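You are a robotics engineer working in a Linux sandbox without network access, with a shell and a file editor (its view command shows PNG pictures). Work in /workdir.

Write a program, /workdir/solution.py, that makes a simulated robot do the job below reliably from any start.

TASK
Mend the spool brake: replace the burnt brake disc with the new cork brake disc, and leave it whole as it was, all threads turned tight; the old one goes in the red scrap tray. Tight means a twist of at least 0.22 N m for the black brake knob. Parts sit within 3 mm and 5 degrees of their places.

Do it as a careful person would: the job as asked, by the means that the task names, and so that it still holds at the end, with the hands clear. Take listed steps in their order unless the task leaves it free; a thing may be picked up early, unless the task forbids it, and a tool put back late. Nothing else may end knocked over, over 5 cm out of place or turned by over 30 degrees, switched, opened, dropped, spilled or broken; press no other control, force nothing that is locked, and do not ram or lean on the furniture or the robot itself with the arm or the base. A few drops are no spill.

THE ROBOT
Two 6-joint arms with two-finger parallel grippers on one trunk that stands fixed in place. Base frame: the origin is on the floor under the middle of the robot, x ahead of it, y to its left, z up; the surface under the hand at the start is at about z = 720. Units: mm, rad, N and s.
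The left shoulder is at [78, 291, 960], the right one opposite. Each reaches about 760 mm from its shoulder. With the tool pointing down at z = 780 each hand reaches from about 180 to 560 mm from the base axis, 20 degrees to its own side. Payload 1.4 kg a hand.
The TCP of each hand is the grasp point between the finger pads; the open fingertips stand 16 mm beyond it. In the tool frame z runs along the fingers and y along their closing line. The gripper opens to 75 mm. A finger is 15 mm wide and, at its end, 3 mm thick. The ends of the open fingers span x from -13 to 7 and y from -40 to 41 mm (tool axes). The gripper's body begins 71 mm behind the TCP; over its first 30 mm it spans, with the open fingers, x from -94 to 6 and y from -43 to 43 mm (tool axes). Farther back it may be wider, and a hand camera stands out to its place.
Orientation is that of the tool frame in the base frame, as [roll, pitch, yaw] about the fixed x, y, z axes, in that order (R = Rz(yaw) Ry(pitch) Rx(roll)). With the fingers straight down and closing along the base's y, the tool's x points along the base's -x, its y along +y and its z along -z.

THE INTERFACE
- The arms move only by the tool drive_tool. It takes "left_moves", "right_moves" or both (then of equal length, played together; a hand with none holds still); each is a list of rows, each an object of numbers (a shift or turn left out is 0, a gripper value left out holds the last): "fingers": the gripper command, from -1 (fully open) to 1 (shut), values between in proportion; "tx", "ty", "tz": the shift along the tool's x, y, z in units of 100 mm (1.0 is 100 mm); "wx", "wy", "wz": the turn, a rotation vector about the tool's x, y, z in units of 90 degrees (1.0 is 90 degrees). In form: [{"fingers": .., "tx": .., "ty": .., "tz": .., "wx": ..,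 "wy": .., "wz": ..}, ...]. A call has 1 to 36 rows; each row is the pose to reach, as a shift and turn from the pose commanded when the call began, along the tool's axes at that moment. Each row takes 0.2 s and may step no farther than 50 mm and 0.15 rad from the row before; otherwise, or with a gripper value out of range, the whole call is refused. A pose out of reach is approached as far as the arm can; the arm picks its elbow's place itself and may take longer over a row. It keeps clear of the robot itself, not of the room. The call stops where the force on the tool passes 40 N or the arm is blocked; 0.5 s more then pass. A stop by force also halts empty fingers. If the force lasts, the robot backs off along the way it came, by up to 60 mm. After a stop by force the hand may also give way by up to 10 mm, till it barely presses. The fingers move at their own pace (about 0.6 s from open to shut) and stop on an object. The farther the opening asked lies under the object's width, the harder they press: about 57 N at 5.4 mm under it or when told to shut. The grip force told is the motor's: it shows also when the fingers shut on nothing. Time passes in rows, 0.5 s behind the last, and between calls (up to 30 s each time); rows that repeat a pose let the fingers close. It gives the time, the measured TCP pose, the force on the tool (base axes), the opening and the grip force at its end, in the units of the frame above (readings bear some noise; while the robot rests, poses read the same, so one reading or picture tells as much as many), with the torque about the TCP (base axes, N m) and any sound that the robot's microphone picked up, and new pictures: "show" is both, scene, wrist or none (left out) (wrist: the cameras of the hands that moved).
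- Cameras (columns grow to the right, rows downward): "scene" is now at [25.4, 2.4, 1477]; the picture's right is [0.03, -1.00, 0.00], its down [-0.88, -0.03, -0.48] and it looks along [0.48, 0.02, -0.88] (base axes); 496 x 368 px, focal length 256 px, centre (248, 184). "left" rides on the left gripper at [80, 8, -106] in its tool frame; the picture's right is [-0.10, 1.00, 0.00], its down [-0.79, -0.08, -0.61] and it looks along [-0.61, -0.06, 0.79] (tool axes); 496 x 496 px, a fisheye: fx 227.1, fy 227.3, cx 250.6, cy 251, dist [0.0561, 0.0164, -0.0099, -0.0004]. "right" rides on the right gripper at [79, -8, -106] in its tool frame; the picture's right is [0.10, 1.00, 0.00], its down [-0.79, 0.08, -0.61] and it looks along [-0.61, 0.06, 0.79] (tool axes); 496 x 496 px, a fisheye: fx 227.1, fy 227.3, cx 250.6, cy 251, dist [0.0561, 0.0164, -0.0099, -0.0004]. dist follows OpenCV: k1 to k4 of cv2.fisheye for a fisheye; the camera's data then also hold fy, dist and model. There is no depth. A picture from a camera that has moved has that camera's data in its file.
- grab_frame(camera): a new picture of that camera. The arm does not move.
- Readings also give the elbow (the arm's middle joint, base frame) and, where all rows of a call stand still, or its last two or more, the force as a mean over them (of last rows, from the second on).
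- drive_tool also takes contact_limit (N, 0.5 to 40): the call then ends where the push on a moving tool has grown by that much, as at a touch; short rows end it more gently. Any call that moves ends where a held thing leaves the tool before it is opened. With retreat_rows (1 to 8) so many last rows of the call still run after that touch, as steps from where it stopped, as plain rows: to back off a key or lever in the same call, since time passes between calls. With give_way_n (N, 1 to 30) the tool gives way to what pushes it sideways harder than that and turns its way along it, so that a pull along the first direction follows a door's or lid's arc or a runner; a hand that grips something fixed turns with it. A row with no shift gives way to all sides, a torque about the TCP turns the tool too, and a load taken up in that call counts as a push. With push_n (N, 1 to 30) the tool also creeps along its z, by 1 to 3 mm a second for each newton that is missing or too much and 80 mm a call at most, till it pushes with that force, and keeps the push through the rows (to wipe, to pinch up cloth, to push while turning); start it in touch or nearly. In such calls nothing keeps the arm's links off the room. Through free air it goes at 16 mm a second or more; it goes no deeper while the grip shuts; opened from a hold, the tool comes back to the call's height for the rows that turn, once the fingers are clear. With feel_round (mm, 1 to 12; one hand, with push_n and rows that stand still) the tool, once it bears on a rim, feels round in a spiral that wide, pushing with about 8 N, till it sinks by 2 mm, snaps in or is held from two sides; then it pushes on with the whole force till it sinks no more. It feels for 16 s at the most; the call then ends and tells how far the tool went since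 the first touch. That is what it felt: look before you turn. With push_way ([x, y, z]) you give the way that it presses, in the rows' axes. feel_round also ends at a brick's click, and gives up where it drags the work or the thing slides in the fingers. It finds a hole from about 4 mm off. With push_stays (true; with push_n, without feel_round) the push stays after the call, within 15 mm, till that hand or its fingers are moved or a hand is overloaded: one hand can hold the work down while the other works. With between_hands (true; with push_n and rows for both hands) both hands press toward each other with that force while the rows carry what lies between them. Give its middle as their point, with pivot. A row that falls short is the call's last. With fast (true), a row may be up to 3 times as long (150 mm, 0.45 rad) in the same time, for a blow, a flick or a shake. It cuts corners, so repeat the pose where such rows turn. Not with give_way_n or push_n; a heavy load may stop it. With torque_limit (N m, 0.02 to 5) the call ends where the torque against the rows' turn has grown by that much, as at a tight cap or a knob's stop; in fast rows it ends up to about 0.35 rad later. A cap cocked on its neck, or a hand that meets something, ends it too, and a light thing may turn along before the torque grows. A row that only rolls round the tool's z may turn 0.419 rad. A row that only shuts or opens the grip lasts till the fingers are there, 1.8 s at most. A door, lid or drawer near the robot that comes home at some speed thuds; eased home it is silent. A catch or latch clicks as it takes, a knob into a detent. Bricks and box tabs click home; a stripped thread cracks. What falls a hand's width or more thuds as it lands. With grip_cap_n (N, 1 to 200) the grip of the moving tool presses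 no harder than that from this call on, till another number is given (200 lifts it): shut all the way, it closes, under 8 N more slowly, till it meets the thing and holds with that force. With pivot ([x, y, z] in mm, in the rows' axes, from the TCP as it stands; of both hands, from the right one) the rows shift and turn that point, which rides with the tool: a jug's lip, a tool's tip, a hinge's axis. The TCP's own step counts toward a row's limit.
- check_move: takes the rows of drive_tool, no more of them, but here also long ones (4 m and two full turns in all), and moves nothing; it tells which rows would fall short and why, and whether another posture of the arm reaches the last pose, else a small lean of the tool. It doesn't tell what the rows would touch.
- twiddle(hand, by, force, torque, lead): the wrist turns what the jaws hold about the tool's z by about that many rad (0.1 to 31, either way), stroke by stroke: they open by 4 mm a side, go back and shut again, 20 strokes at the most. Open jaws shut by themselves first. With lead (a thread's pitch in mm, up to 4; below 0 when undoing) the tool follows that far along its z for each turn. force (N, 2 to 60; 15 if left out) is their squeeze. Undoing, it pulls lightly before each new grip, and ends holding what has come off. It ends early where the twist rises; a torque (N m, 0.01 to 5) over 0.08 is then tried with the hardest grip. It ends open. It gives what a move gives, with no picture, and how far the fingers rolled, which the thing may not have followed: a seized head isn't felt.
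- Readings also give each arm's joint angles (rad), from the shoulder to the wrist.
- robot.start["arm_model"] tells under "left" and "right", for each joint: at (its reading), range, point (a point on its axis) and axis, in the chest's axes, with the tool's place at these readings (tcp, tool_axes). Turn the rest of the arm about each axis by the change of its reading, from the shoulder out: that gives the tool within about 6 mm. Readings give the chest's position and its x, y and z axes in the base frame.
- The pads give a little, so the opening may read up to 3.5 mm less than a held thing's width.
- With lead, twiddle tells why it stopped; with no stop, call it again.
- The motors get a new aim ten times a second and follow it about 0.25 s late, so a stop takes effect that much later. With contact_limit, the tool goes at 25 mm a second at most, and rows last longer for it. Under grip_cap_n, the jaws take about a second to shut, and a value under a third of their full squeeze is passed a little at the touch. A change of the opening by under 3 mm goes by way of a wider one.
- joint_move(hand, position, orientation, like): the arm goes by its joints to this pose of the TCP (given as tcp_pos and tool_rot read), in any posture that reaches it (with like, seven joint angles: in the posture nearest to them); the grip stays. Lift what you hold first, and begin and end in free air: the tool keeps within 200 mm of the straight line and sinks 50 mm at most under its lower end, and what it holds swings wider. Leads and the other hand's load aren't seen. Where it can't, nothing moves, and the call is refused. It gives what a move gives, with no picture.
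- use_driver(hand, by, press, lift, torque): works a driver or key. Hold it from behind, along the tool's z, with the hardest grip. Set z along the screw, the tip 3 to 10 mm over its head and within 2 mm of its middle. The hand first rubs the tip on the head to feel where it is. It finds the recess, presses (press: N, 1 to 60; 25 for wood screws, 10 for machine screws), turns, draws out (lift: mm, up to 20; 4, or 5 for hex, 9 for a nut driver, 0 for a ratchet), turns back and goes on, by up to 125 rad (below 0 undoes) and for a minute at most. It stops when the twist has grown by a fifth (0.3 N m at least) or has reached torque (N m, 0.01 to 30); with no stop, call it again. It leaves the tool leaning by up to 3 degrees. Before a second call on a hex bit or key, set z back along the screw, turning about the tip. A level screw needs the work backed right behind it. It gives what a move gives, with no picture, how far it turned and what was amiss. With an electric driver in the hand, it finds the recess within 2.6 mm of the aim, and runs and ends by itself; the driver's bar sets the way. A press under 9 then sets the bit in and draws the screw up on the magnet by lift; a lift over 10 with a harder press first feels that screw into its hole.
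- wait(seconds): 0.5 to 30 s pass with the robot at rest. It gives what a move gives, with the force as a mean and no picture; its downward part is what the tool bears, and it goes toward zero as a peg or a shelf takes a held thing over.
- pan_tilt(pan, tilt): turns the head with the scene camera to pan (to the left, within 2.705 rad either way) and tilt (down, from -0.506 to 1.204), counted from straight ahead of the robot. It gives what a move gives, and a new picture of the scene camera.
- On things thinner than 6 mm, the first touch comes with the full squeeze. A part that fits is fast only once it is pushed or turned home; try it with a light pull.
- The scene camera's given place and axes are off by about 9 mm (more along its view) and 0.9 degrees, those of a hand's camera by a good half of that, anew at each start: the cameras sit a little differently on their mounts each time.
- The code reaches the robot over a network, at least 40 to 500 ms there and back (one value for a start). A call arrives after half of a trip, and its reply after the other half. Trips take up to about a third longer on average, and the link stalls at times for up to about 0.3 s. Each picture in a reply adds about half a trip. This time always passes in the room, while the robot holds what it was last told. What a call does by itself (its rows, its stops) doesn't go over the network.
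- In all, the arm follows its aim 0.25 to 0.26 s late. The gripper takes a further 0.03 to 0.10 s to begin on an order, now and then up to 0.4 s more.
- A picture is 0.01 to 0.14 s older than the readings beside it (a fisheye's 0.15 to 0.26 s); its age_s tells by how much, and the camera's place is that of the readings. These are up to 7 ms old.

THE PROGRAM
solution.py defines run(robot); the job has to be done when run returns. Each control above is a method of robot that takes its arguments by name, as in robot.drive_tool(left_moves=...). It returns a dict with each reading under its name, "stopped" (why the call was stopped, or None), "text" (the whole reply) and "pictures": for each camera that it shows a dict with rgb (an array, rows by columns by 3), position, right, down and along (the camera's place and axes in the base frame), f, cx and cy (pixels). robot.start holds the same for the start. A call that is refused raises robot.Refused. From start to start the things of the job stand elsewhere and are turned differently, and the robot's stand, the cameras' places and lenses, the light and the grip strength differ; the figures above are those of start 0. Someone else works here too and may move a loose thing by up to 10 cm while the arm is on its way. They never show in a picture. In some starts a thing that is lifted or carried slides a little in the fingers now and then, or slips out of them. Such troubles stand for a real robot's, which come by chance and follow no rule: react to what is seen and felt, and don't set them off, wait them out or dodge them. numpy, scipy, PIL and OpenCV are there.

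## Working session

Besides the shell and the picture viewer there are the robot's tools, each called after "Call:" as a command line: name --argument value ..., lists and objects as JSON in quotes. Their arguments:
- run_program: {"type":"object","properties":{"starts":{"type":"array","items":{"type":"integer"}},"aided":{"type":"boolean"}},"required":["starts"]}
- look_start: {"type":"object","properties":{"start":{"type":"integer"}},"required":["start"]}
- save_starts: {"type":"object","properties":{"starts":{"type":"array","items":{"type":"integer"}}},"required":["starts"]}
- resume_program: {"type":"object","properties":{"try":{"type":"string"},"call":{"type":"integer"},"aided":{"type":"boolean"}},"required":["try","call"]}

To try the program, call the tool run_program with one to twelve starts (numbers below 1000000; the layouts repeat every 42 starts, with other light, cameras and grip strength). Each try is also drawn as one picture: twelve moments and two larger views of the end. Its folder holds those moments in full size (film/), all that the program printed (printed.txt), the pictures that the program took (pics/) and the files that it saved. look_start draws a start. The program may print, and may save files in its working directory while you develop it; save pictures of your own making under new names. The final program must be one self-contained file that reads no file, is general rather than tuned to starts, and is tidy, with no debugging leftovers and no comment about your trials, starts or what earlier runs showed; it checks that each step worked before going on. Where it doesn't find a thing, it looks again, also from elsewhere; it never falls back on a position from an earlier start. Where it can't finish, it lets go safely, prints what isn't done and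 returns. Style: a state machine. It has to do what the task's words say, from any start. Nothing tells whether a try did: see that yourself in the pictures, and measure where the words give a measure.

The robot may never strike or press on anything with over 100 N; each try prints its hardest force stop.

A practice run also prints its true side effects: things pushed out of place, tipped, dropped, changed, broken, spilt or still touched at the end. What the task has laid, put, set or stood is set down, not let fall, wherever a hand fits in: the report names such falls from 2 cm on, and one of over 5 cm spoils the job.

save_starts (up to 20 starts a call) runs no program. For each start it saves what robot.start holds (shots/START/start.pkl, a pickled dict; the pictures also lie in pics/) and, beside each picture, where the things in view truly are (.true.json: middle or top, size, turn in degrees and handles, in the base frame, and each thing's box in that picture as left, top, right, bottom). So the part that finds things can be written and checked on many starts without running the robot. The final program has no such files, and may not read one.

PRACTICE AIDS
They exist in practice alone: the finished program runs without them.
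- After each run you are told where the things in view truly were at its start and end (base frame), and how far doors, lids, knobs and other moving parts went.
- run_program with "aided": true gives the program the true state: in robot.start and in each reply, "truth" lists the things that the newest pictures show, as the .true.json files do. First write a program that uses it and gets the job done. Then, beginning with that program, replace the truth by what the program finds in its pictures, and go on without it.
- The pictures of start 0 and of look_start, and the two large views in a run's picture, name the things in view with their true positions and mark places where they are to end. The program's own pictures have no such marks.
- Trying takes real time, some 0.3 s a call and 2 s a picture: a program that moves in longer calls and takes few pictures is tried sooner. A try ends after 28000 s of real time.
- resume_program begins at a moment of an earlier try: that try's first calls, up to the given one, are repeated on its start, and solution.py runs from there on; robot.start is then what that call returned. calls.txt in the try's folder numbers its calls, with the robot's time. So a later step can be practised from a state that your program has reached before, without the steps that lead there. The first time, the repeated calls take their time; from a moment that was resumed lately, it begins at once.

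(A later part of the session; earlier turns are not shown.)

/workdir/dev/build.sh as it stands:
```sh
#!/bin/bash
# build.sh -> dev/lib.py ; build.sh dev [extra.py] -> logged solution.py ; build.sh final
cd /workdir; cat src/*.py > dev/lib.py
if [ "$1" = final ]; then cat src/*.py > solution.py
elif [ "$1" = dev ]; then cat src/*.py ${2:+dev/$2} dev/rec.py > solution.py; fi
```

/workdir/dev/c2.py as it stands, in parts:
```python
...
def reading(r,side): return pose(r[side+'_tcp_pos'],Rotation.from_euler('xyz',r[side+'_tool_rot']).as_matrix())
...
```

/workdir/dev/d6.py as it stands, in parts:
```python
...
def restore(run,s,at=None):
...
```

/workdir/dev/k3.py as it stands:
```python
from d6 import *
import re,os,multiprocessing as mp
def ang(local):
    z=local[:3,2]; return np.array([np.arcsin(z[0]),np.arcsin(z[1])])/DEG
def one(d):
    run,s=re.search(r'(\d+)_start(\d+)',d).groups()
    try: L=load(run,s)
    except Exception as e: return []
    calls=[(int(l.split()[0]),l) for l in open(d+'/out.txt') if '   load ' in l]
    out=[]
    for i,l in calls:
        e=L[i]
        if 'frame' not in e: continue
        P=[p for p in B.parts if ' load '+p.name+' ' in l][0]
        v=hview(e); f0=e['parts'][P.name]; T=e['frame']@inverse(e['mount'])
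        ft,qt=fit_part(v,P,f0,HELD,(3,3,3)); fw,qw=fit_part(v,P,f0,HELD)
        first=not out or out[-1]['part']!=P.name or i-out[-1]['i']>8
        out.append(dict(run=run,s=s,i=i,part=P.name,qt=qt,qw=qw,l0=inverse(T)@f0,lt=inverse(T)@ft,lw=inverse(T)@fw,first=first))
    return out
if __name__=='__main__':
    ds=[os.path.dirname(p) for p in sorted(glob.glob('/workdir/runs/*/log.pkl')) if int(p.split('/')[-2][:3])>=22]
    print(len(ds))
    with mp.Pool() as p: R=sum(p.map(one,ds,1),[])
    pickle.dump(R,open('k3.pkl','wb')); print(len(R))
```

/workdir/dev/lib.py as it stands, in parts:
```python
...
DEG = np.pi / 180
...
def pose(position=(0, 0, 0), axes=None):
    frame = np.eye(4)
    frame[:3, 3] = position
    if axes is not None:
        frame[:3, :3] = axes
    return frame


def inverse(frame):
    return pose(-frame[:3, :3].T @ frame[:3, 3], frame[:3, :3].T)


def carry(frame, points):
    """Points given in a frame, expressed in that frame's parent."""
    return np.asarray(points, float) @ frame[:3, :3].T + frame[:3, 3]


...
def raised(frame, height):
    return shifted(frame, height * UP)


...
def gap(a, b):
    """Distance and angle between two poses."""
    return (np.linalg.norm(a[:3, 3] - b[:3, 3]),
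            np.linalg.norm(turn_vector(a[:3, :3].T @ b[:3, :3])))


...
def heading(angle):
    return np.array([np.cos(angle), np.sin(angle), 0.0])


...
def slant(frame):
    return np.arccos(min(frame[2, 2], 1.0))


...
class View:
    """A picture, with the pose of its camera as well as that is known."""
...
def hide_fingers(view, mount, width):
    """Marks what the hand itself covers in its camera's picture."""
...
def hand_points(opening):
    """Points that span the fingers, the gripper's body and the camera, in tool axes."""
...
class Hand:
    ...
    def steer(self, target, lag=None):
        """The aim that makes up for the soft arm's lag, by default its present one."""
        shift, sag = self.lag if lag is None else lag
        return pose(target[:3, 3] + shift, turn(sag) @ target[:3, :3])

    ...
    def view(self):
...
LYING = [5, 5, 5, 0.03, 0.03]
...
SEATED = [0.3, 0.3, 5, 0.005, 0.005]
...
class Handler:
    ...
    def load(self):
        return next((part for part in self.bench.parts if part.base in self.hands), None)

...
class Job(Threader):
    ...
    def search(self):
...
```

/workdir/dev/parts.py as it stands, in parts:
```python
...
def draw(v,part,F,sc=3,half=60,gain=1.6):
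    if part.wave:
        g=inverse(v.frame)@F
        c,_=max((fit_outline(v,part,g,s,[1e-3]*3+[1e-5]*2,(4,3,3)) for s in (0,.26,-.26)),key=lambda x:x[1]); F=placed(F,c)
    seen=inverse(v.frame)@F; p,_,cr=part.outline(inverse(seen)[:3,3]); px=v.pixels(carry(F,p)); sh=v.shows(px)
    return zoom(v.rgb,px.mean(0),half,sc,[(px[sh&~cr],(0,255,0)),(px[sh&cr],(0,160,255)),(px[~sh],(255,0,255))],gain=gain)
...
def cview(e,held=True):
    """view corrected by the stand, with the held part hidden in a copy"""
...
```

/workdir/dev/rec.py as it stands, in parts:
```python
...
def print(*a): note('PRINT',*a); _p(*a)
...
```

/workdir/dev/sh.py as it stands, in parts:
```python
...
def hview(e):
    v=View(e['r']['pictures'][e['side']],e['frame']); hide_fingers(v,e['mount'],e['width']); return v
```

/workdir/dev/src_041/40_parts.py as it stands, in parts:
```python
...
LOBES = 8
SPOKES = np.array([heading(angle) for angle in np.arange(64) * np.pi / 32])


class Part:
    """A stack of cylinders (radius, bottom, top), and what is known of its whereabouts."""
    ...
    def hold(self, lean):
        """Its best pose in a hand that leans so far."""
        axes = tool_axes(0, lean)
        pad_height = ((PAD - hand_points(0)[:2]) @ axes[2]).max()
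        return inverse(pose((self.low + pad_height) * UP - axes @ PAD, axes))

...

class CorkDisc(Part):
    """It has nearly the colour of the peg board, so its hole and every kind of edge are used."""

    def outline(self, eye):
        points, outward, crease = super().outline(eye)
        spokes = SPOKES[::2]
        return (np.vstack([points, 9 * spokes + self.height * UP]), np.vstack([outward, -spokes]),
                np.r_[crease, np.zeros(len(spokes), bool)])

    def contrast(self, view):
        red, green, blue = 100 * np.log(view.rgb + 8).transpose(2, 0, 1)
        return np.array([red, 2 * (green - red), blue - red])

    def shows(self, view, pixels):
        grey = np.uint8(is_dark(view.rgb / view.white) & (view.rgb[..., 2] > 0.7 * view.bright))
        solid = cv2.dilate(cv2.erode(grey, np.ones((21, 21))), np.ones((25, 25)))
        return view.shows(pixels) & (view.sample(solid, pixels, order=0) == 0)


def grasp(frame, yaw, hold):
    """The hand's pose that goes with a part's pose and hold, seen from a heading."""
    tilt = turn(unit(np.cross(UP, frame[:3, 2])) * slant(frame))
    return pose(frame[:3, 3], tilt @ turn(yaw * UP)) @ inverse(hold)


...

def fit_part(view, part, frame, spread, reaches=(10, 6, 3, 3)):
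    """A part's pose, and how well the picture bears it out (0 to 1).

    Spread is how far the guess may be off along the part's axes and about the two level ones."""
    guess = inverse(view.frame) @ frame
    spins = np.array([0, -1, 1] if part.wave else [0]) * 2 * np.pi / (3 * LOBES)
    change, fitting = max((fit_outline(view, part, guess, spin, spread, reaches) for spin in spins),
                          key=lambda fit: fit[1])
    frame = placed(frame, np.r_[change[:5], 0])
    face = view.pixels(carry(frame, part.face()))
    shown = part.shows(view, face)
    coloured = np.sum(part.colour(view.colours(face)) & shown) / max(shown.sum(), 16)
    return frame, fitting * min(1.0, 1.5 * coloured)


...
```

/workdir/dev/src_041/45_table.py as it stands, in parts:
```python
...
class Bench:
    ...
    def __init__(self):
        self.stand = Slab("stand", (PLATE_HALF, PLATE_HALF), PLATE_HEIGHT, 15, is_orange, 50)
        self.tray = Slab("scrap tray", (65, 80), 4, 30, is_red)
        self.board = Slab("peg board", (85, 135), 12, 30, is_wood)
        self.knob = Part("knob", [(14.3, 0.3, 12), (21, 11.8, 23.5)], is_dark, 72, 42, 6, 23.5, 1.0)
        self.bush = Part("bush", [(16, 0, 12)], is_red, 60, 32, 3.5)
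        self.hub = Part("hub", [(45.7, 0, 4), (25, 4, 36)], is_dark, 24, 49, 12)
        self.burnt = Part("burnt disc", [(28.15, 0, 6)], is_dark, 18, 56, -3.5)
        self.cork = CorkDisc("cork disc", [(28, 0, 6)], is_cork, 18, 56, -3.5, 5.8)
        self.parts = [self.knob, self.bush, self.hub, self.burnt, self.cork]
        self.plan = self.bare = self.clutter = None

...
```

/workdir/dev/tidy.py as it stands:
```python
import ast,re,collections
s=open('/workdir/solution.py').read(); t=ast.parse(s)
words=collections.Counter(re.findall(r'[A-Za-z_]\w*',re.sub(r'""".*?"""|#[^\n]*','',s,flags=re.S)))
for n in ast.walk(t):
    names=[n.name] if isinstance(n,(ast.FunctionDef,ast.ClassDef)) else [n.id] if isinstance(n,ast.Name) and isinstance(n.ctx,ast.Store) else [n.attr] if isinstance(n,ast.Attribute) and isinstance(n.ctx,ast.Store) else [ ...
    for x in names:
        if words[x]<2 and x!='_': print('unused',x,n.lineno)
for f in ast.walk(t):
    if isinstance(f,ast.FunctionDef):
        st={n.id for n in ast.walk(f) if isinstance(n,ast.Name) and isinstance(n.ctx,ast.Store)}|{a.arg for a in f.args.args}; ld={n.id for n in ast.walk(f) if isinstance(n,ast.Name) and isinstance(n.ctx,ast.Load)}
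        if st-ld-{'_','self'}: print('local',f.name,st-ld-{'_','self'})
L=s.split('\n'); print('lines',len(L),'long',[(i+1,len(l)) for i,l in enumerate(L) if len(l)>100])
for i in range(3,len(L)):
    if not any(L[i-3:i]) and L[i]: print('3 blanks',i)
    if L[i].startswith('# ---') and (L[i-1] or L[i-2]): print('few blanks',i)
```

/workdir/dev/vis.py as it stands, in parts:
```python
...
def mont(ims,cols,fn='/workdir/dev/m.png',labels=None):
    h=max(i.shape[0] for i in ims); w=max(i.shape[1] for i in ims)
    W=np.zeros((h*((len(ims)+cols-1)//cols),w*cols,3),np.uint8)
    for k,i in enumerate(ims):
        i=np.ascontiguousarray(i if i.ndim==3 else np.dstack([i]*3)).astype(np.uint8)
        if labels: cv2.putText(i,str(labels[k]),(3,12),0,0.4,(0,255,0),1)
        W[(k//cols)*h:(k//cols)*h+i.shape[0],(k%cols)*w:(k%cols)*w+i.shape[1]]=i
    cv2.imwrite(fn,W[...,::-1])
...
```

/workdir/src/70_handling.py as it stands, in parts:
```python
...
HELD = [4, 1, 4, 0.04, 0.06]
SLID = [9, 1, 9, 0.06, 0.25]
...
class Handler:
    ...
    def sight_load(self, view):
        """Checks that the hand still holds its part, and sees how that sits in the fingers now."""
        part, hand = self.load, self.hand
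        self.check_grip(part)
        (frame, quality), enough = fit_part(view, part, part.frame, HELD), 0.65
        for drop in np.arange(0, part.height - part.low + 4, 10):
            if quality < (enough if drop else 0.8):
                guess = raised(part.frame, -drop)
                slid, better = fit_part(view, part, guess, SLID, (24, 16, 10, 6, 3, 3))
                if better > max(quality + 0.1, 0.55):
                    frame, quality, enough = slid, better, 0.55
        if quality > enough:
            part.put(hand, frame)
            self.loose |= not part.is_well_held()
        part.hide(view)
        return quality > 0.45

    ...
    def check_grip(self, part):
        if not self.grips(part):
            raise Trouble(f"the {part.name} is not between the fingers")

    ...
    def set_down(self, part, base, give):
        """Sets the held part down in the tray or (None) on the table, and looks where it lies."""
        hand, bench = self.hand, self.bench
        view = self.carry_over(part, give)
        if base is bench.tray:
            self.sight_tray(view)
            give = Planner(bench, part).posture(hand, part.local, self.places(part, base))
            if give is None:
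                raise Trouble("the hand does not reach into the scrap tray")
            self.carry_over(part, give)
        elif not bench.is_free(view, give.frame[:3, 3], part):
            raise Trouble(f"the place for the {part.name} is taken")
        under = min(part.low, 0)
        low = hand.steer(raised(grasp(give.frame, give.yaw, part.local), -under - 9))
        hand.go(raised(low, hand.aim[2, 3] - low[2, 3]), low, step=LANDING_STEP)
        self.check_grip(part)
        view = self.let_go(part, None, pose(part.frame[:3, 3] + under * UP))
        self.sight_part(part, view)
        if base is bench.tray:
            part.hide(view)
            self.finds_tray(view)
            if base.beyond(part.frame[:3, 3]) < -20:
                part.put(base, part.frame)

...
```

```bash
cd /workdir/dev; cat > k4.py <<'EOF'
from d6 import *
from k3 import ang
R=pickle.load(open('k3.pkl','rb'))
for name in ('knob','bush','hub','burnt disc','cork disc'):
    S=[r for r in R if r['part']==name]
    dq=np.array([r['qw']-r['qt'] for r in S]); dd=np.array([gap(r['lt'],r['lw'])[0] for r in S]); roll=np.array([ang(r['l0'])[1] for r in S])
    print(name,len(S),'qt pct',np.percentile([r['qt'] for r in S],[1,5,50]),'dq pct',np.percentile(dq,[1,5,50,95,99]),'dist pct',np.percentile(dd,[50,95,99,100]),'roll sd %.1f max %.1f'%(roll.std(),abs(roll).max()))
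    for r in S:
        if gap(r['lt'],r['lw'])[0]>1.5 or abs(ang(r['l0'])[1])>4: print('   ',r['run'],r['s'],r['i'],'qt %.2f qw %.2f'%(r['qt'],r['qw']),r['l0'][:3,3],ang(r['l0']),'t',r['lt'][:3,3],ang(r['lt']),'w',r['lw'][:3,3],ang(r['lw']))
EOF
python3 k4.py | cut -c1-220 | head -90
```

```text
knob 493 qt pct [0.58 0.71 0.85] dq pct [-0.04 -0.02 -0.    0.02  0.04] dist pct [ 0.03  0.44  3.08 18.94] roll sd 0.5 max 2.4
    024 1035 66 qt 0.42 qw 0.86 [ 4.75  0.02 22.26] [-19.   0.] t [ 9.75 -2.62 13.46] [-19.72  -5.64] w [ 1.99  0.34 20.82] [-17.98  -0.15]
    025 127 161 qt 0.24 qw 0.46 [ 3.54 -0.08 26.23] [-6.95  0.91] t [ 2.82 -0.12 28.36] [-2.71 -0.71] w [ 4.5   0.19 34.12] [-1.72 -0.8 ]
    025 127 162 qt 0.16 qw 0.26 [ 3.54 -0.08 26.23] [-6.95  0.91] t [ 5.8  -0.61 32.19] [-15.28   3.97] w [ 9.15  0.25 13.57] [-3.63  0.23]
    025 127 169 qt 0.58 qw 0.59 [ 5.58  0.23 38.82] [-7.14 -0.89] t [ 9.71 -0.49 33.68] [-10.32   1.67] w [ 6.39  0.12 37.87] [-7.84 -0.88]
    025 135 163 qt 0.69 qw 0.65 [ 4.4   0.22 24.24] [-12.98  -0.39] t [ 4.12  0.2  24.49] [-12.52   0.44] w [ 5.87 -0.01 22.58] [-13.66  -0.25]
    026 138 157 qt 0.75 qw 0.77 [ 3.11 -0.21 22.61] [-12.4    0.53] t [ 3.05 -0.13 22.67] [-12.31   0.36] w [ 4.17  0.22 21.39] [-12.77   1.05]
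    029 127 1 qt 0.31 qw 0.74 [ 3.54 -0.08 26.23] [-6.95  0.91] t [ 7.05 -1.36 20.06] [-1.32 -0.61] w [ 3.94  0.41 35.19] [-6.43 -1.01]
    029 127 7 qt 0.60 qw 0.63 [ 3.92  0.34 35.28] [-6.45 -0.32] t [ 5.89  0.05 33.12] [-8.4  -0.02] w [ 7.7  -0.33 30.9 ] [-9.73  2.09]
bush 255 qt pct [0.82 0.96 1.  ] dq pct [-0. -0.  0.  0.  0.] dist pct [0.   0.   0.1  0.14] roll sd 0.4 max 1.2
hub 284 qt pct [0.1  0.76 0.98] dq pct [-0.01 -0.    0.    0.    0.06] dist pct [ 0.    0.23  6.69 16.13] roll sd 0.2 max 0.9
    025 134 133 qt 0.05 qw 0.08 [ 8.95 -0.   30.29] [-25.  -0.] t [10.34  0.93 27.04] [-25.29  -1.53] w [ 2.37 -0.48 35.38] [-22.74   0.86]
    025 134 134 qt 0.10 qw 0.17 [ 8.95 -0.   30.29] [-25.   0.] t [ 8.57 -0.61 33.76] [-29.07   1.03] w [ 3.01 -0.78 40.96] [-26.82  -2.74]
    025 134 138 qt 0.15 qw 0.14 [ 8.95 -0.   30.29] [-25.   0.] t [ 6.76  1.49 32.13] [-25.17   2.74] w [ 4.58  0.26 30.4 ] [-24.15  -1.21]
    025 134 142 qt 0.21 qw 0.16 [ 8.95 -0.   30.29] [-25.   0.] t [ 5.81  0.02 31.84] [-27.36   2.03] w [ 3.55 -0.2  31.43] [-23.06  -0.34]
    025 134 146 qt 0.18 qw 0.16 [ 8.95 -0.   30.29] [-25.   0.] t [ 8.49  1.6  30.32] [-30.9    0.32] w [ 6.42 -2.79 26.76] [-25.48  -2.42]
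    025 134 150 qt 0.14 qw 0.14 [ 8.95 -0.   30.29] [-25.   0.] t [ 7.68  1.   32.19] [-24.35   0.17] w [ 4.32 -0.17 31.13] [-24.23  -2.77]
    025 134 154 qt 0.18 qw 0.21 [ 8.95 -0.   30.29] [-25.   0.] t [ 4.99  0.46 31.73] [-25.29   2.99] w [ 8.45 -2.12 27.29] [-29.26  -0.45]
    025 134 158 qt 0.11 qw 0.17 [ 8.95 -0.   30.29] [-25.   0.] t [ 6.95  0.73 31.11] [-20.22   2.76] w [ 5.78  0.64 28.14] [-25.35  -0.39]
    025 134 162 qt 0.09 qw 0.22 [ 8.95 -0.   30.29] [-25.   0.] t [ 5.97  0.18 30.93] [-19.69   1.15] w [ 7.96 -2.44 26.47] [-28.12  -2.45]
    025 134 166 qt 0.14 qw 0.20 [ 8.95 -0.   30.29] [-25.   0.] t [ 6.62  0.28 31.25] [-27.48   0.35] w [ 2.11 -1.89 32.14] [-20.41  -0.56]
    025 134 172 qt 0.08 qw 0.18 [ 8.95 -0.   30.29] [-25.   0.] t [ 8.62  0.33 31.83] [-27.62   1.8 ] w [ 8.45 -2.53 27.72] [-30.14   6.88]
    026 140 83 qt 0.26 qw 0.25 [ 6.84  0.   30.77] [-13.   0.] t [ 5.74 -0.6  32.65] [-5.17 -2.02] w [ 7.22  0.07 30.2 ] [-2.09 -1.96]
    028 134 1 qt 0.11 qw 0.06 [ 8.95 -0.   30.29] [-25.  -0.] t [14.73 -0.44 42.67] [-25.59  -0.61] w [ 4.1   0.11 30.55] [-24.76  -0.34]
burnt disc 129 qt pct [0.7  0.79 0.97] dq pct [-0.22 -0.06 -0.    0.    0.01] dist pct [0.   3.16 6.81 8.99] roll sd 1.9 max 7.4
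    025 127 100 qt 0.91 qw 0.85 [-0.33  0.26 14.79] [-12.76   1.07] t [-0.59  0.26 15.17] [-12.14   1.  ] w [ 0.66 -0.83 11.7 ] [-11.85   5.08]
    025 127 101 qt 0.94 qw 0.95 [ 0.66 -0.83 11.7 ] [-11.85   5.08] t [-0.54  0.24 15.17] [-12.38   1.03] w [-0.55  0.24 15.19] [-12.37   1.04]
    025 129 99 qt 1.00 qw 1.00 [ 3.2   0.66 14.86] [-11.29  -4.91] t [ 3.48  0.46 15.34] [-12.82  -2.25] w [ 3.47  0.46 15.34] [-12.82  -2.25]
    025 130 96 qt 0.95 qw 0.78 [-0.42  0.21 14.92] [-13.09   1.24] t [-0.41  0.17 14.88] [-12.88   1.58] w [-0.3   0.98 12.79] [-10.46  -3.51]
    025 131 96 qt 0.90 qw 0.90 [ 3.13  0.62 14.12] [-12.39  -2.08] t [ 3.12  0.73 13.99] [-11.94  -3.07] w [ 3.84  0.98 12.23] [-12.23  -5.33]
    025 131 97 qt 0.99 qw 0.99 [ 3.84  0.98 12.23] [-12.23  -5.33] t [ 3.11  0.69 14.26] [-12.35  -2.88] w [ 3.11  0.69 14.26] [-12.35  -2.89]
    025 137 101 qt 0.87 qw 0.84 [ 2.08 -0.04 15.45] [-18.91   0.55] t [ 2.3  -0.07 14.84] [-18.62   0.77] w [ 4.66 -1.64  9.55] [-18.24   5.54]
    026 142 96 qt 0.99 qw 0.75 [ 1.05  0.18 15.37] [-12.69   0.38] t [ 0.86  0.08 15.64] [-12.27   0.04] w [2.9  1.31 9.38] [-10.62  -7.12]
    026 142 97 qt 0.96 qw 0.96 [2.9  1.31 9.38] [-10.62  -7.12] t [ 1.46  0.14 14.58] [-12.86  -0.03] w [ 1.54  0.16 14.42] [-12.95  -0.16]
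    027 144 97 qt 0.80 qw 0.78 [ 2.73  0.06 16.3 ] [-24.17   0.62] t [ 3.26  0.02 15.09] [-24.05   0.48] w [ 4.38  0.47 13.  ] [-24.44  -0.91]
    027 145 99 qt 0.86 qw 0.75 [ 2.92  0.35 15.13] [-13.01  -1.98] t [ 2.77  0.22 15.09] [-12.26  -1.63] w [ 3.4   0.63 13.02] [-12.    -4.88]
    027 145 100 qt 0.88 qw 0.88 [ 3.4   0.63 13.02] [-12.    -4.88] t [ 2.87  0.36 15.09] [-12.53  -2.05] w [ 2.87  0.36 15.09] [-12.53  -2.05]
    027 149 93 qt 0.84 qw 0.79 [-0.42  0.39 14.2 ] [-12.55  -1.53] t [-1.06  0.32 15.17] [-11.59  -1.41] w [1.67 1.35 8.97] [-11.9   -7.42]
    027 149 94 qt 0.99 qw 0.99 [1.67 1.35 8.97] [-11.9   -7.42] t [-0.73  0.37 14.67] [-11.92  -1.66] w [-0.73  0.37 14.68] [-11.92  -1.65]
    027 150 97 qt 0.94 qw 0.85 [ 1.46  0.36 15.18] [-12.6   -1.54] t [ 0.76  0.41 15.9 ] [-11.37  -2.2 ] w [ 2.11  0.97 12.82] [-11.4   -5.62]
    027 150 98 qt 0.91 qw 0.91 [ 2.11  0.97 12.82] [-11.4   -5.62] t [ 1.41  0.44 15.08] [-12.19  -2.32] w [ 1.41  0.44 15.08] [-12.19  -2.32]
    027 152 97 qt 1.00 qw 0.85 [ 4.23  0.   15.25] [-13.  -0.] t [ 2.24  0.2  15.97] [-12.54   0.62] w [ 3.25  0.68 13.44] [-12.6   -2.93]
    027 152 98 qt 0.78 qw 0.82 [ 3.25  0.68 13.44] [-12.6   -2.93] t [ 2.08  0.48 14.72] [-10.17  -2.04] w [ 2.81 -1.08 10.97] [-6.7   5.69]
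    027 152 99 qt 0.99 qw 0.50 [ 2.81 -1.08 10.97] [-6.7   5.69] t [ 2.16  0.02 15.82] [-11.84   1.16] w [ 3.61 -0.86  6.98] [-2.83  4.43]
    035 2017 107 qt 0.78 qw 0.78 [-0.63  0.47 15.07] [-11.75  -2.12] t [-0.97  0.36 15.22] [-10.67  -2.5 ] w [-0.56 -0.59 13.12] [-9.05  1.58]
cork disc 196 qt pct [0.66 0.69 0.83] dq pct [-0.02 -0.01 -0.    0.01  0.02] dist pct [0.01 0.23 1.36 1.55] roll sd 0.8 max 3.6
    027 153 125 qt 0.80 qw 0.48 [ 2.14 -0.39 16.49] [-30.22  -0.62] t [ 3.   -0.42 15.4 ] [-30.38  -0.67] w [ 1.88 -1.37 15.02] [-24.16   4.61]
    044 2030 107 qt 0.79 qw 0.78 [ 1.59  0.   15.45] [-7. -0.] t [ 0.91 -0.01 16.77] [-6.39 -1.03] w [ 0.11  0.31 18.05] [-5.13 -1.01]
```

```bash
cd /workdir && python3 - <<'EOF'
p='src/70_handling.py'; s=open(p).read()
old='''        """Checks that the hand still holds its part, and sees how that sits in the fingers now."""
        part, hand = self.load, self.hand
        self.check_grip(part)
        (frame, quality), enough = fit_part(view, part, part.frame, HELD), 0.65
'''
new='''        """Checks that the hand still holds its part, and sees how that sits in the fingers now.

        Edges behind the part can pass for its rim, so a move has to fit better than none."""
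        part, hand, enough = self.load, self.hand, 0.65
        self.check_grip(part)
        fits = [fit_part(view, part, part.frame, HELD, reaches) for reaches in (CLOSE, NEAR)]
        frame, quality = max(fits, key=lambda fit: fit[1] - 0.02 * gap(fit[0], part.frame)[0])
'''
assert old in s; s=s.replace(old,new)
old='fit_part(view, part, guess, SLID, (24, 16, 10, 6, 3, 3))'
assert old in s; s=s.replace(old,'fit_part(view, part, guess, SLID, FAR)')
old='''        under = min(part.low, 0)
        low = hand.steer(raised(grasp(give.frame, give.yaw, part.local), -under - 9))
'''
new='''        landed = grasp(give.frame, give.yaw, part.local)
        under = min(carry(landed, hand_points(hand.width))[:, 2].min() - give.frame[2, 3], 0)
        low = hand.steer(raised(landed, -under - 9))
'''
assert old in s; s=s.replace(old,new)
open(p,'w').write(s)
p='src/40_parts.py'; s=open(p).read()
old='def fit_part(view, part, frame, spread, reaches=(10, 6, 3, 3)):'
assert old in s; s=s.replace(old,'def fit_part(view, part, frame, spread, reaches=NEAR):')
old='''SPOKES = np.array([heading(angle) for angle in np.arange(64) * np.pi / 32])
'''
new=old+'''
# How many pixels away an edge is looked for, in each round of a fit.
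CLOSE, NEAR, FAR = (3, 3, 3), (10, 6, 3, 3), (24, 16, 10, 6, 3, 3)
'''
assert old in s; s=s.replace(old,new)
open(p,'w').write(s)
EOF
dev/build.sh; cd dev; cat > k5.py <<'EOF'
from d6 import *
import json,types
from PIL import Image
from k3 import ang
d='/workdir/runs/041_start2030/pics/'
def pic(n):
    j=json.load(open(d+f'{n:03d}_right.json')); j['rgb']=np.array(Image.open(d+f'{n:03d}_right.png').convert('RGB')); return j
J,L=restore(44,2030,101); h=J.hands[1]; P=J.bench.burnt; J.hand=h; h.width=54.7; h.offset=np.zeros(3); h.tilt=np.eye(3)
P.base,P.local=h,P.hold(13*DEG); ims=[]
for n in (125,126,128,132,133,138,139,143,144):
    v=View(pic(n)); h.reading=v.frame@inverse(h.told_mount); v.frame=h.reading@h.mount; hide_fingers(v,h.mount,54.7)
    w=View(pic(n),v.frame); hide_fingers(w,h.mount,54.7)
    ok=J.sight_load(v); landed=grasp(pose(),0,P.local)
    print(n,ok,P.local[:3,3],ang(P.local),'under %.1f'%carry(landed,hand_points(54.7))[:,2].min())
    ims.append(draw(w,P,P.frame,sc=3,half=62))
mont(ims,5)
EOF
python3 k5.py
```

```text
125 True [-0.19  0.11 15.49] [-12.45   0.27] under -4.6
126 True [-0.4   0.04 15.78] [-11.9    0.62] under -4.5
128 True [-0.36  0.02 15.74] [-11.92   0.92] under -4.7
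132 True [ 0.01 -0.45 13.63] [-10.37   3.88] under -7.9
133 True [ 0.55 -0.8  12.55] [-10.97   5.2 ] under -9.5
138 True [ 0.46 -0.68 12.9 ] [-11.04   4.68] under -9.0
139 True [ 0.53 -0.74 12.65] [-11.03   5.  ] under -9.4
143 True [ 0.53 -0.78 12.67] [-11.11   5.13] under -9.4
144 True [-0.12  0.24 15.39] [-12.13   0.07] under -4.6
```

View /workdir/dev/m.png

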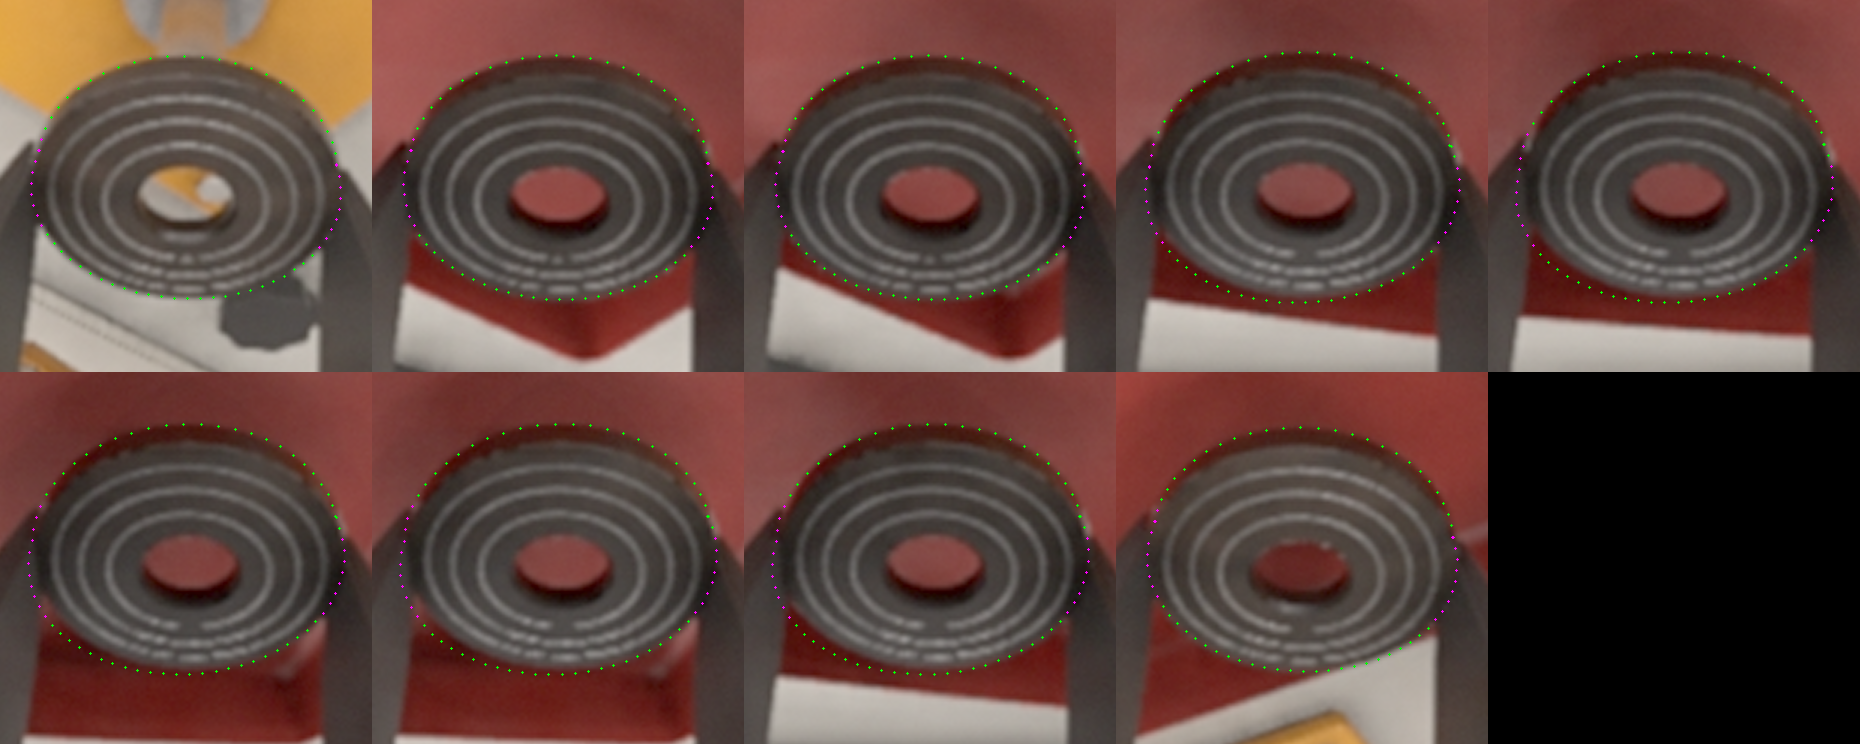

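```bash
cd /workdir && python3 - <<'EOF'
p='src/40_parts.py'; s=open(p).read()
old='''class CorkDisc(Part):'''
new='''class BurntDisc(Part):
    """It is as dark as the scrap tray's shaded wall, so red counts as bright."""

    def contrast(self, view):
        red = np.maximum(view.rgb[..., 0] - view.rgb[..., 1], 0)
        return ndimage.grey_opening(view.bright + red, 5)


class CorkDisc(Part):'''
assert old in s; s=s.replace(old,new); open(p,'w').write(s)
p='src/45_table.py'; s=open(p).read()
old='self.burnt = Part('; assert old in s; s=s.replace(old,'self.burnt = BurntDisc('); open(p,'w').write(s)
EOF
dev/build.sh; cd dev; python3 k5.py; cat > k6.py <<'EOF'
from d6 import *
from k3 import ang
import re,os,multiprocessing as mp
OLD=Part("burnt disc", [(28.15, 0, 6)], is_dark, 18, 56, -3.5)
def one(d):
    run,s=re.search(r'(\d+)_start(\d+)',d).groups()
    try: L=load(run,s)
    except Exception as e: return []
    out=[]
    for l in open(d+'/out.txt'):
        m=re.match(r'\s*(\d+) +\d+ +(load|seated|part) burnt disc',l)
        if not m: continue
        i,kind=int(m[1]),m[2]; e=L[i]
        if 'frame' not in e: continue
        v=hview(e); T=e['frame']@inverse(e['mount']); f0=e['parts']['burnt disc']; row=dict(run=run,s=s,i=i,kind=kind)
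        if kind=='seated':
            v,_=cview(e)
            if v is None: continue
        for tag,P in (('old',OLD),('new',burnt)):
            if kind=='load':
                fits=[fit_part(v,P,f0,HELD,r) for r in ((CLOSE,NEAR) if tag=='new' else (NEAR,))]
                f,q=max(fits,key=lambda fit:fit[1]-0.02*gap(fit[0],f0)[0]); l_=inverse(T)@f; row[tag]=np.r_[q,l_[:3,3],ang(l_)]
            else:
                f,q=fit_part(v,P,f0,SEATED if kind=='seated' else LYING); row[tag]=np.r_[q,(f-f0)[:3,3],slant(f)/DEG,0]
        out.append(row)
    return out
if __name__=='__main__':
    ds=[os.path.dirname(p) for p in sorted(glob.glob('/workdir/runs/*/log.pkl')) if int(p.split('/')[-2][:3])>=22]
    with mp.Pool() as p: R=sum(p.map(one,ds,1),[])
    for kind in ('load','seated','part'):
        for tag in ('old','new'):
            A=np.array([r[tag] for r in R if r['kind']==kind])
            print(kind,tag,len(A),'q pct',np.percentile(A[:,0],[0,5,50]),'mean',A[:,1:].mean(0),'sd',A[:,1:].std(0),'max',abs(A[:,1:]).max(0))
EOF
OMP_NUM_THREADS=1 timeout 560 python3 k6.py
```

```text
125 True [-0.23  0.13 15.52] [-12.43   0.29] under -4.6
126 True [-0.44  0.05 15.75] [-11.75   0.57] under -4.5
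128 True [-0.37  0.04 15.62] [-11.79   0.64] under -4.6
132 True [-0.73  0.07 16.03] [-10.83   0.65] under -4.2
133 True [-0.88  0.12 16.46] [-10.79   0.4 ] under -3.7
138 True [-1.09  0.2  16.84] [-10.28   1.02] under -3.6
139 True [-1.01  0.19 16.67] [-10.43   1.21] under -3.9
143 True [-0.88  0.09 16.38] [-10.68   0.48] under -3.8
144 True [-0.4   0.2  15.79] [-11.68   0.59] under -4.4
load old 129 q pct [0.5  0.76 0.96] mean [  1.71   0.18  14.82 -13.4   -0.09] sd [1.69 0.37 1.64 7.17 2.14] max [ 6.89  1.64 18.22 34.76  7.42]
load new 129 q pct [0.74 0.92 0.99] mean [  1.6    0.19  15.2  -13.58  -0.02] sd [1.72 0.2  0.98 7.07 1.5 ] max [ 7.11  0.66 18.25 34.9   2.78]
seated old 45 q pct [0.77 0.9  0.93] mean [0.1  0.09 0.69 0.11 0.  ] sd [0.38 0.25 2.84 0.08 0.  ] max [ 1.06  0.98 19.45  0.45  0.  ]
seated new 45 q pct [0.76 0.9  0.92] mean [0.17 0.14 0.57 0.13 0.  ] sd [0.39 0.24 2.73 0.08 0.  ] max [ 0.92  0.92 18.65  0.42  0.  ]
part old 43 q pct [0.96 0.97 0.99] mean [-0.9  -0.69 -1.23  1.37  0.  ] sd [2.16 5.2  2.09 0.87 0.  ] max [ 6.44  9.1  10.81  3.95  0.  ]
part new 43 q pct [0.98 0.99 1.  ] mean [-0.74 -0.66 -1.41  1.3   0.  ] sd [2.17 5.21 2.07 0.81 0.  ] max [ 6.69  9.09 11.18  3.71  0.  ]
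```

View /workdir/dev/m.png

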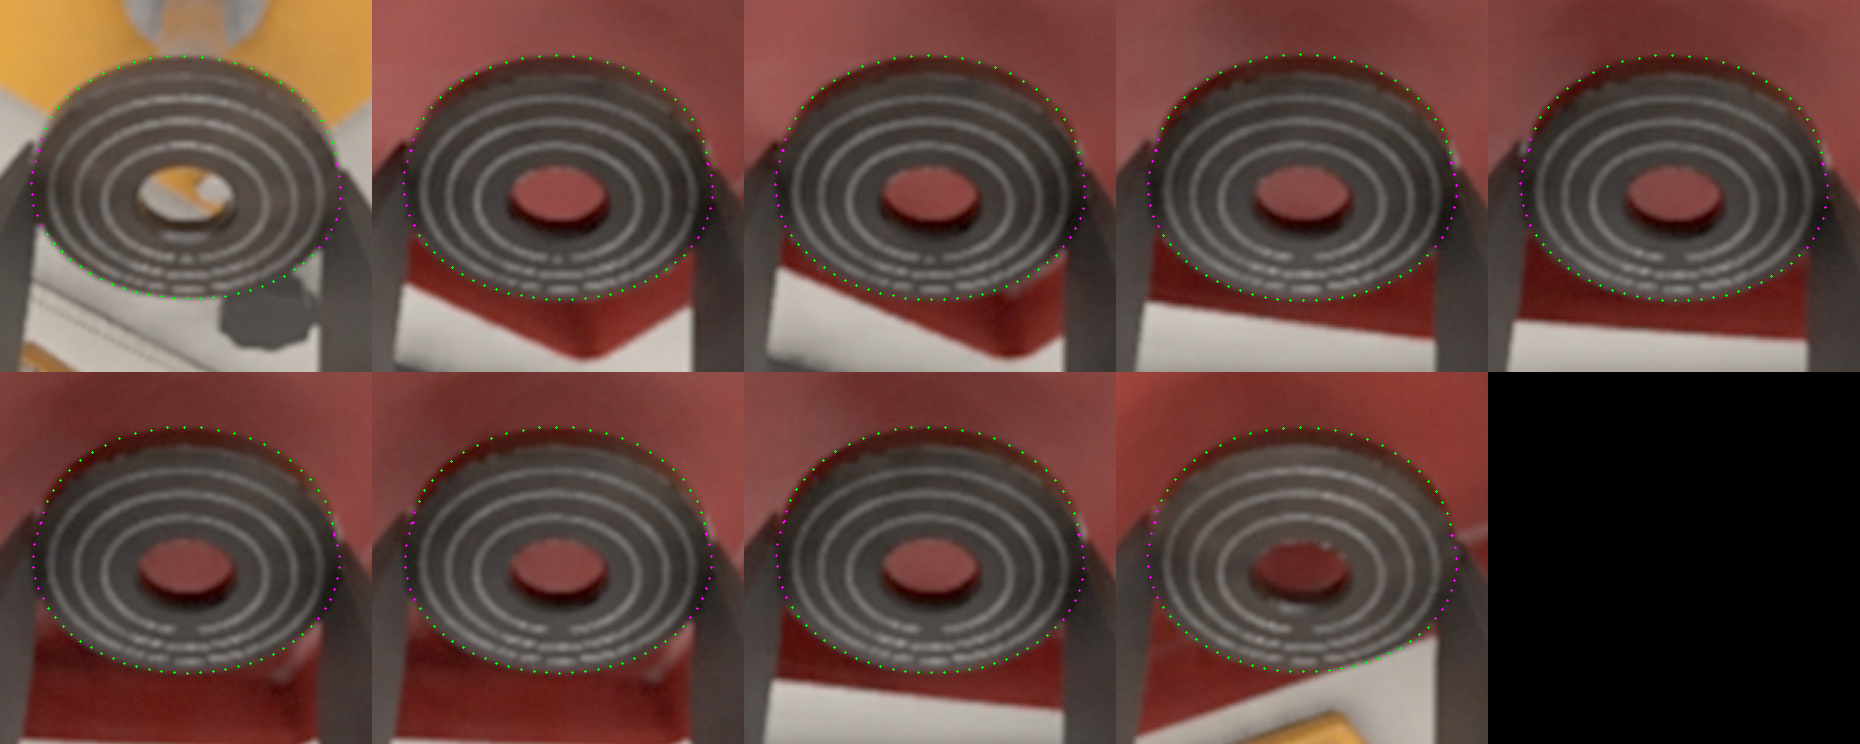

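```bash
cd /workdir && dev/build.sh final && python3 dev/tidy.py; wc -l solution.py; diff dev/solution_041.py solution.py; cp solution.py dev/solution_047.py; rm -rf dev/src_047; cp -r src dev/src_047
```

```text
lines 1820 long []
1819 solution.py
469a470,472
> # How many pixels away an edge is looked for, in each round of a fit.
> CLOSE, NEAR, FAR = (3, 3, 3), (10, 6, 3, 3), (24, 16, 10, 6, 3, 3)
> 
569a573,580
> class BurntDisc(Part):
>     """It is as dark as the scrap tray's shaded wall, so red counts as bright."""
> 
>     def contrast(self, view):
>         red = np.maximum(view.rgb[..., 0] - view.rgb[..., 1], 0)
>         return ndimage.grey_opening(view.bright + red, 5)
> 
> 
625c636
< def fit_part(view, part, frame, spread, reaches=(10, 6, 3, 3)):
---
> def fit_part(view, part, frame, spread, reaches=NEAR):
738c749
<         self.burnt = Part("burnt disc", [(28.15, 0, 6)], is_dark, 18, 56, -3.5)
---
>         self.burnt = BurntDisc("burnt disc", [(28.15, 0, 6)], is_dark, 18, 56, -3.5)
1229,1230c1240,1243
<         """Checks that the hand still holds its part, and sees how that sits in the fingers now."""
<         part, hand = self.load, self.hand
---
>         """Checks that the hand still holds its part, and sees how that sits in the fingers now.
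> 
>         Edges behind the part can pass for its rim, so a move has to fit better than none."""
>         part, hand, enough = self.load, self.hand, 0.65
1232c1245,1246
<         (frame, quality), enough = fit_part(view, part, part.frame, HELD), 0.65
---
>         fits = [fit_part(view, part, part.frame, HELD, reaches) for reaches in (CLOSE, NEAR)]
>         frame, quality = max(fits, key=lambda fit: fit[1] - 0.02 * gap(fit[0], part.frame)[0])
1236c1250
<                 slid, better = fit_part(view, part, guess, SLID, (24, 16, 10, 6, 3, 3))
---
>                 slid, better = fit_part(view, part, guess, SLID, FAR)
1414,1415c1428,1430
<         under = min(part.low, 0)
<         low = hand.steer(raised(grasp(give.frame, give.yaw, part.local), -under - 9))
---
>         landed = grasp(give.frame, give.yaw, part.local)
>         under = min(carry(landed, hand_points(hand.width))[:, 2].min() - give.frame[2, 3], 0)
>         low = hand.steer(raised(landed, -under - 9))
```

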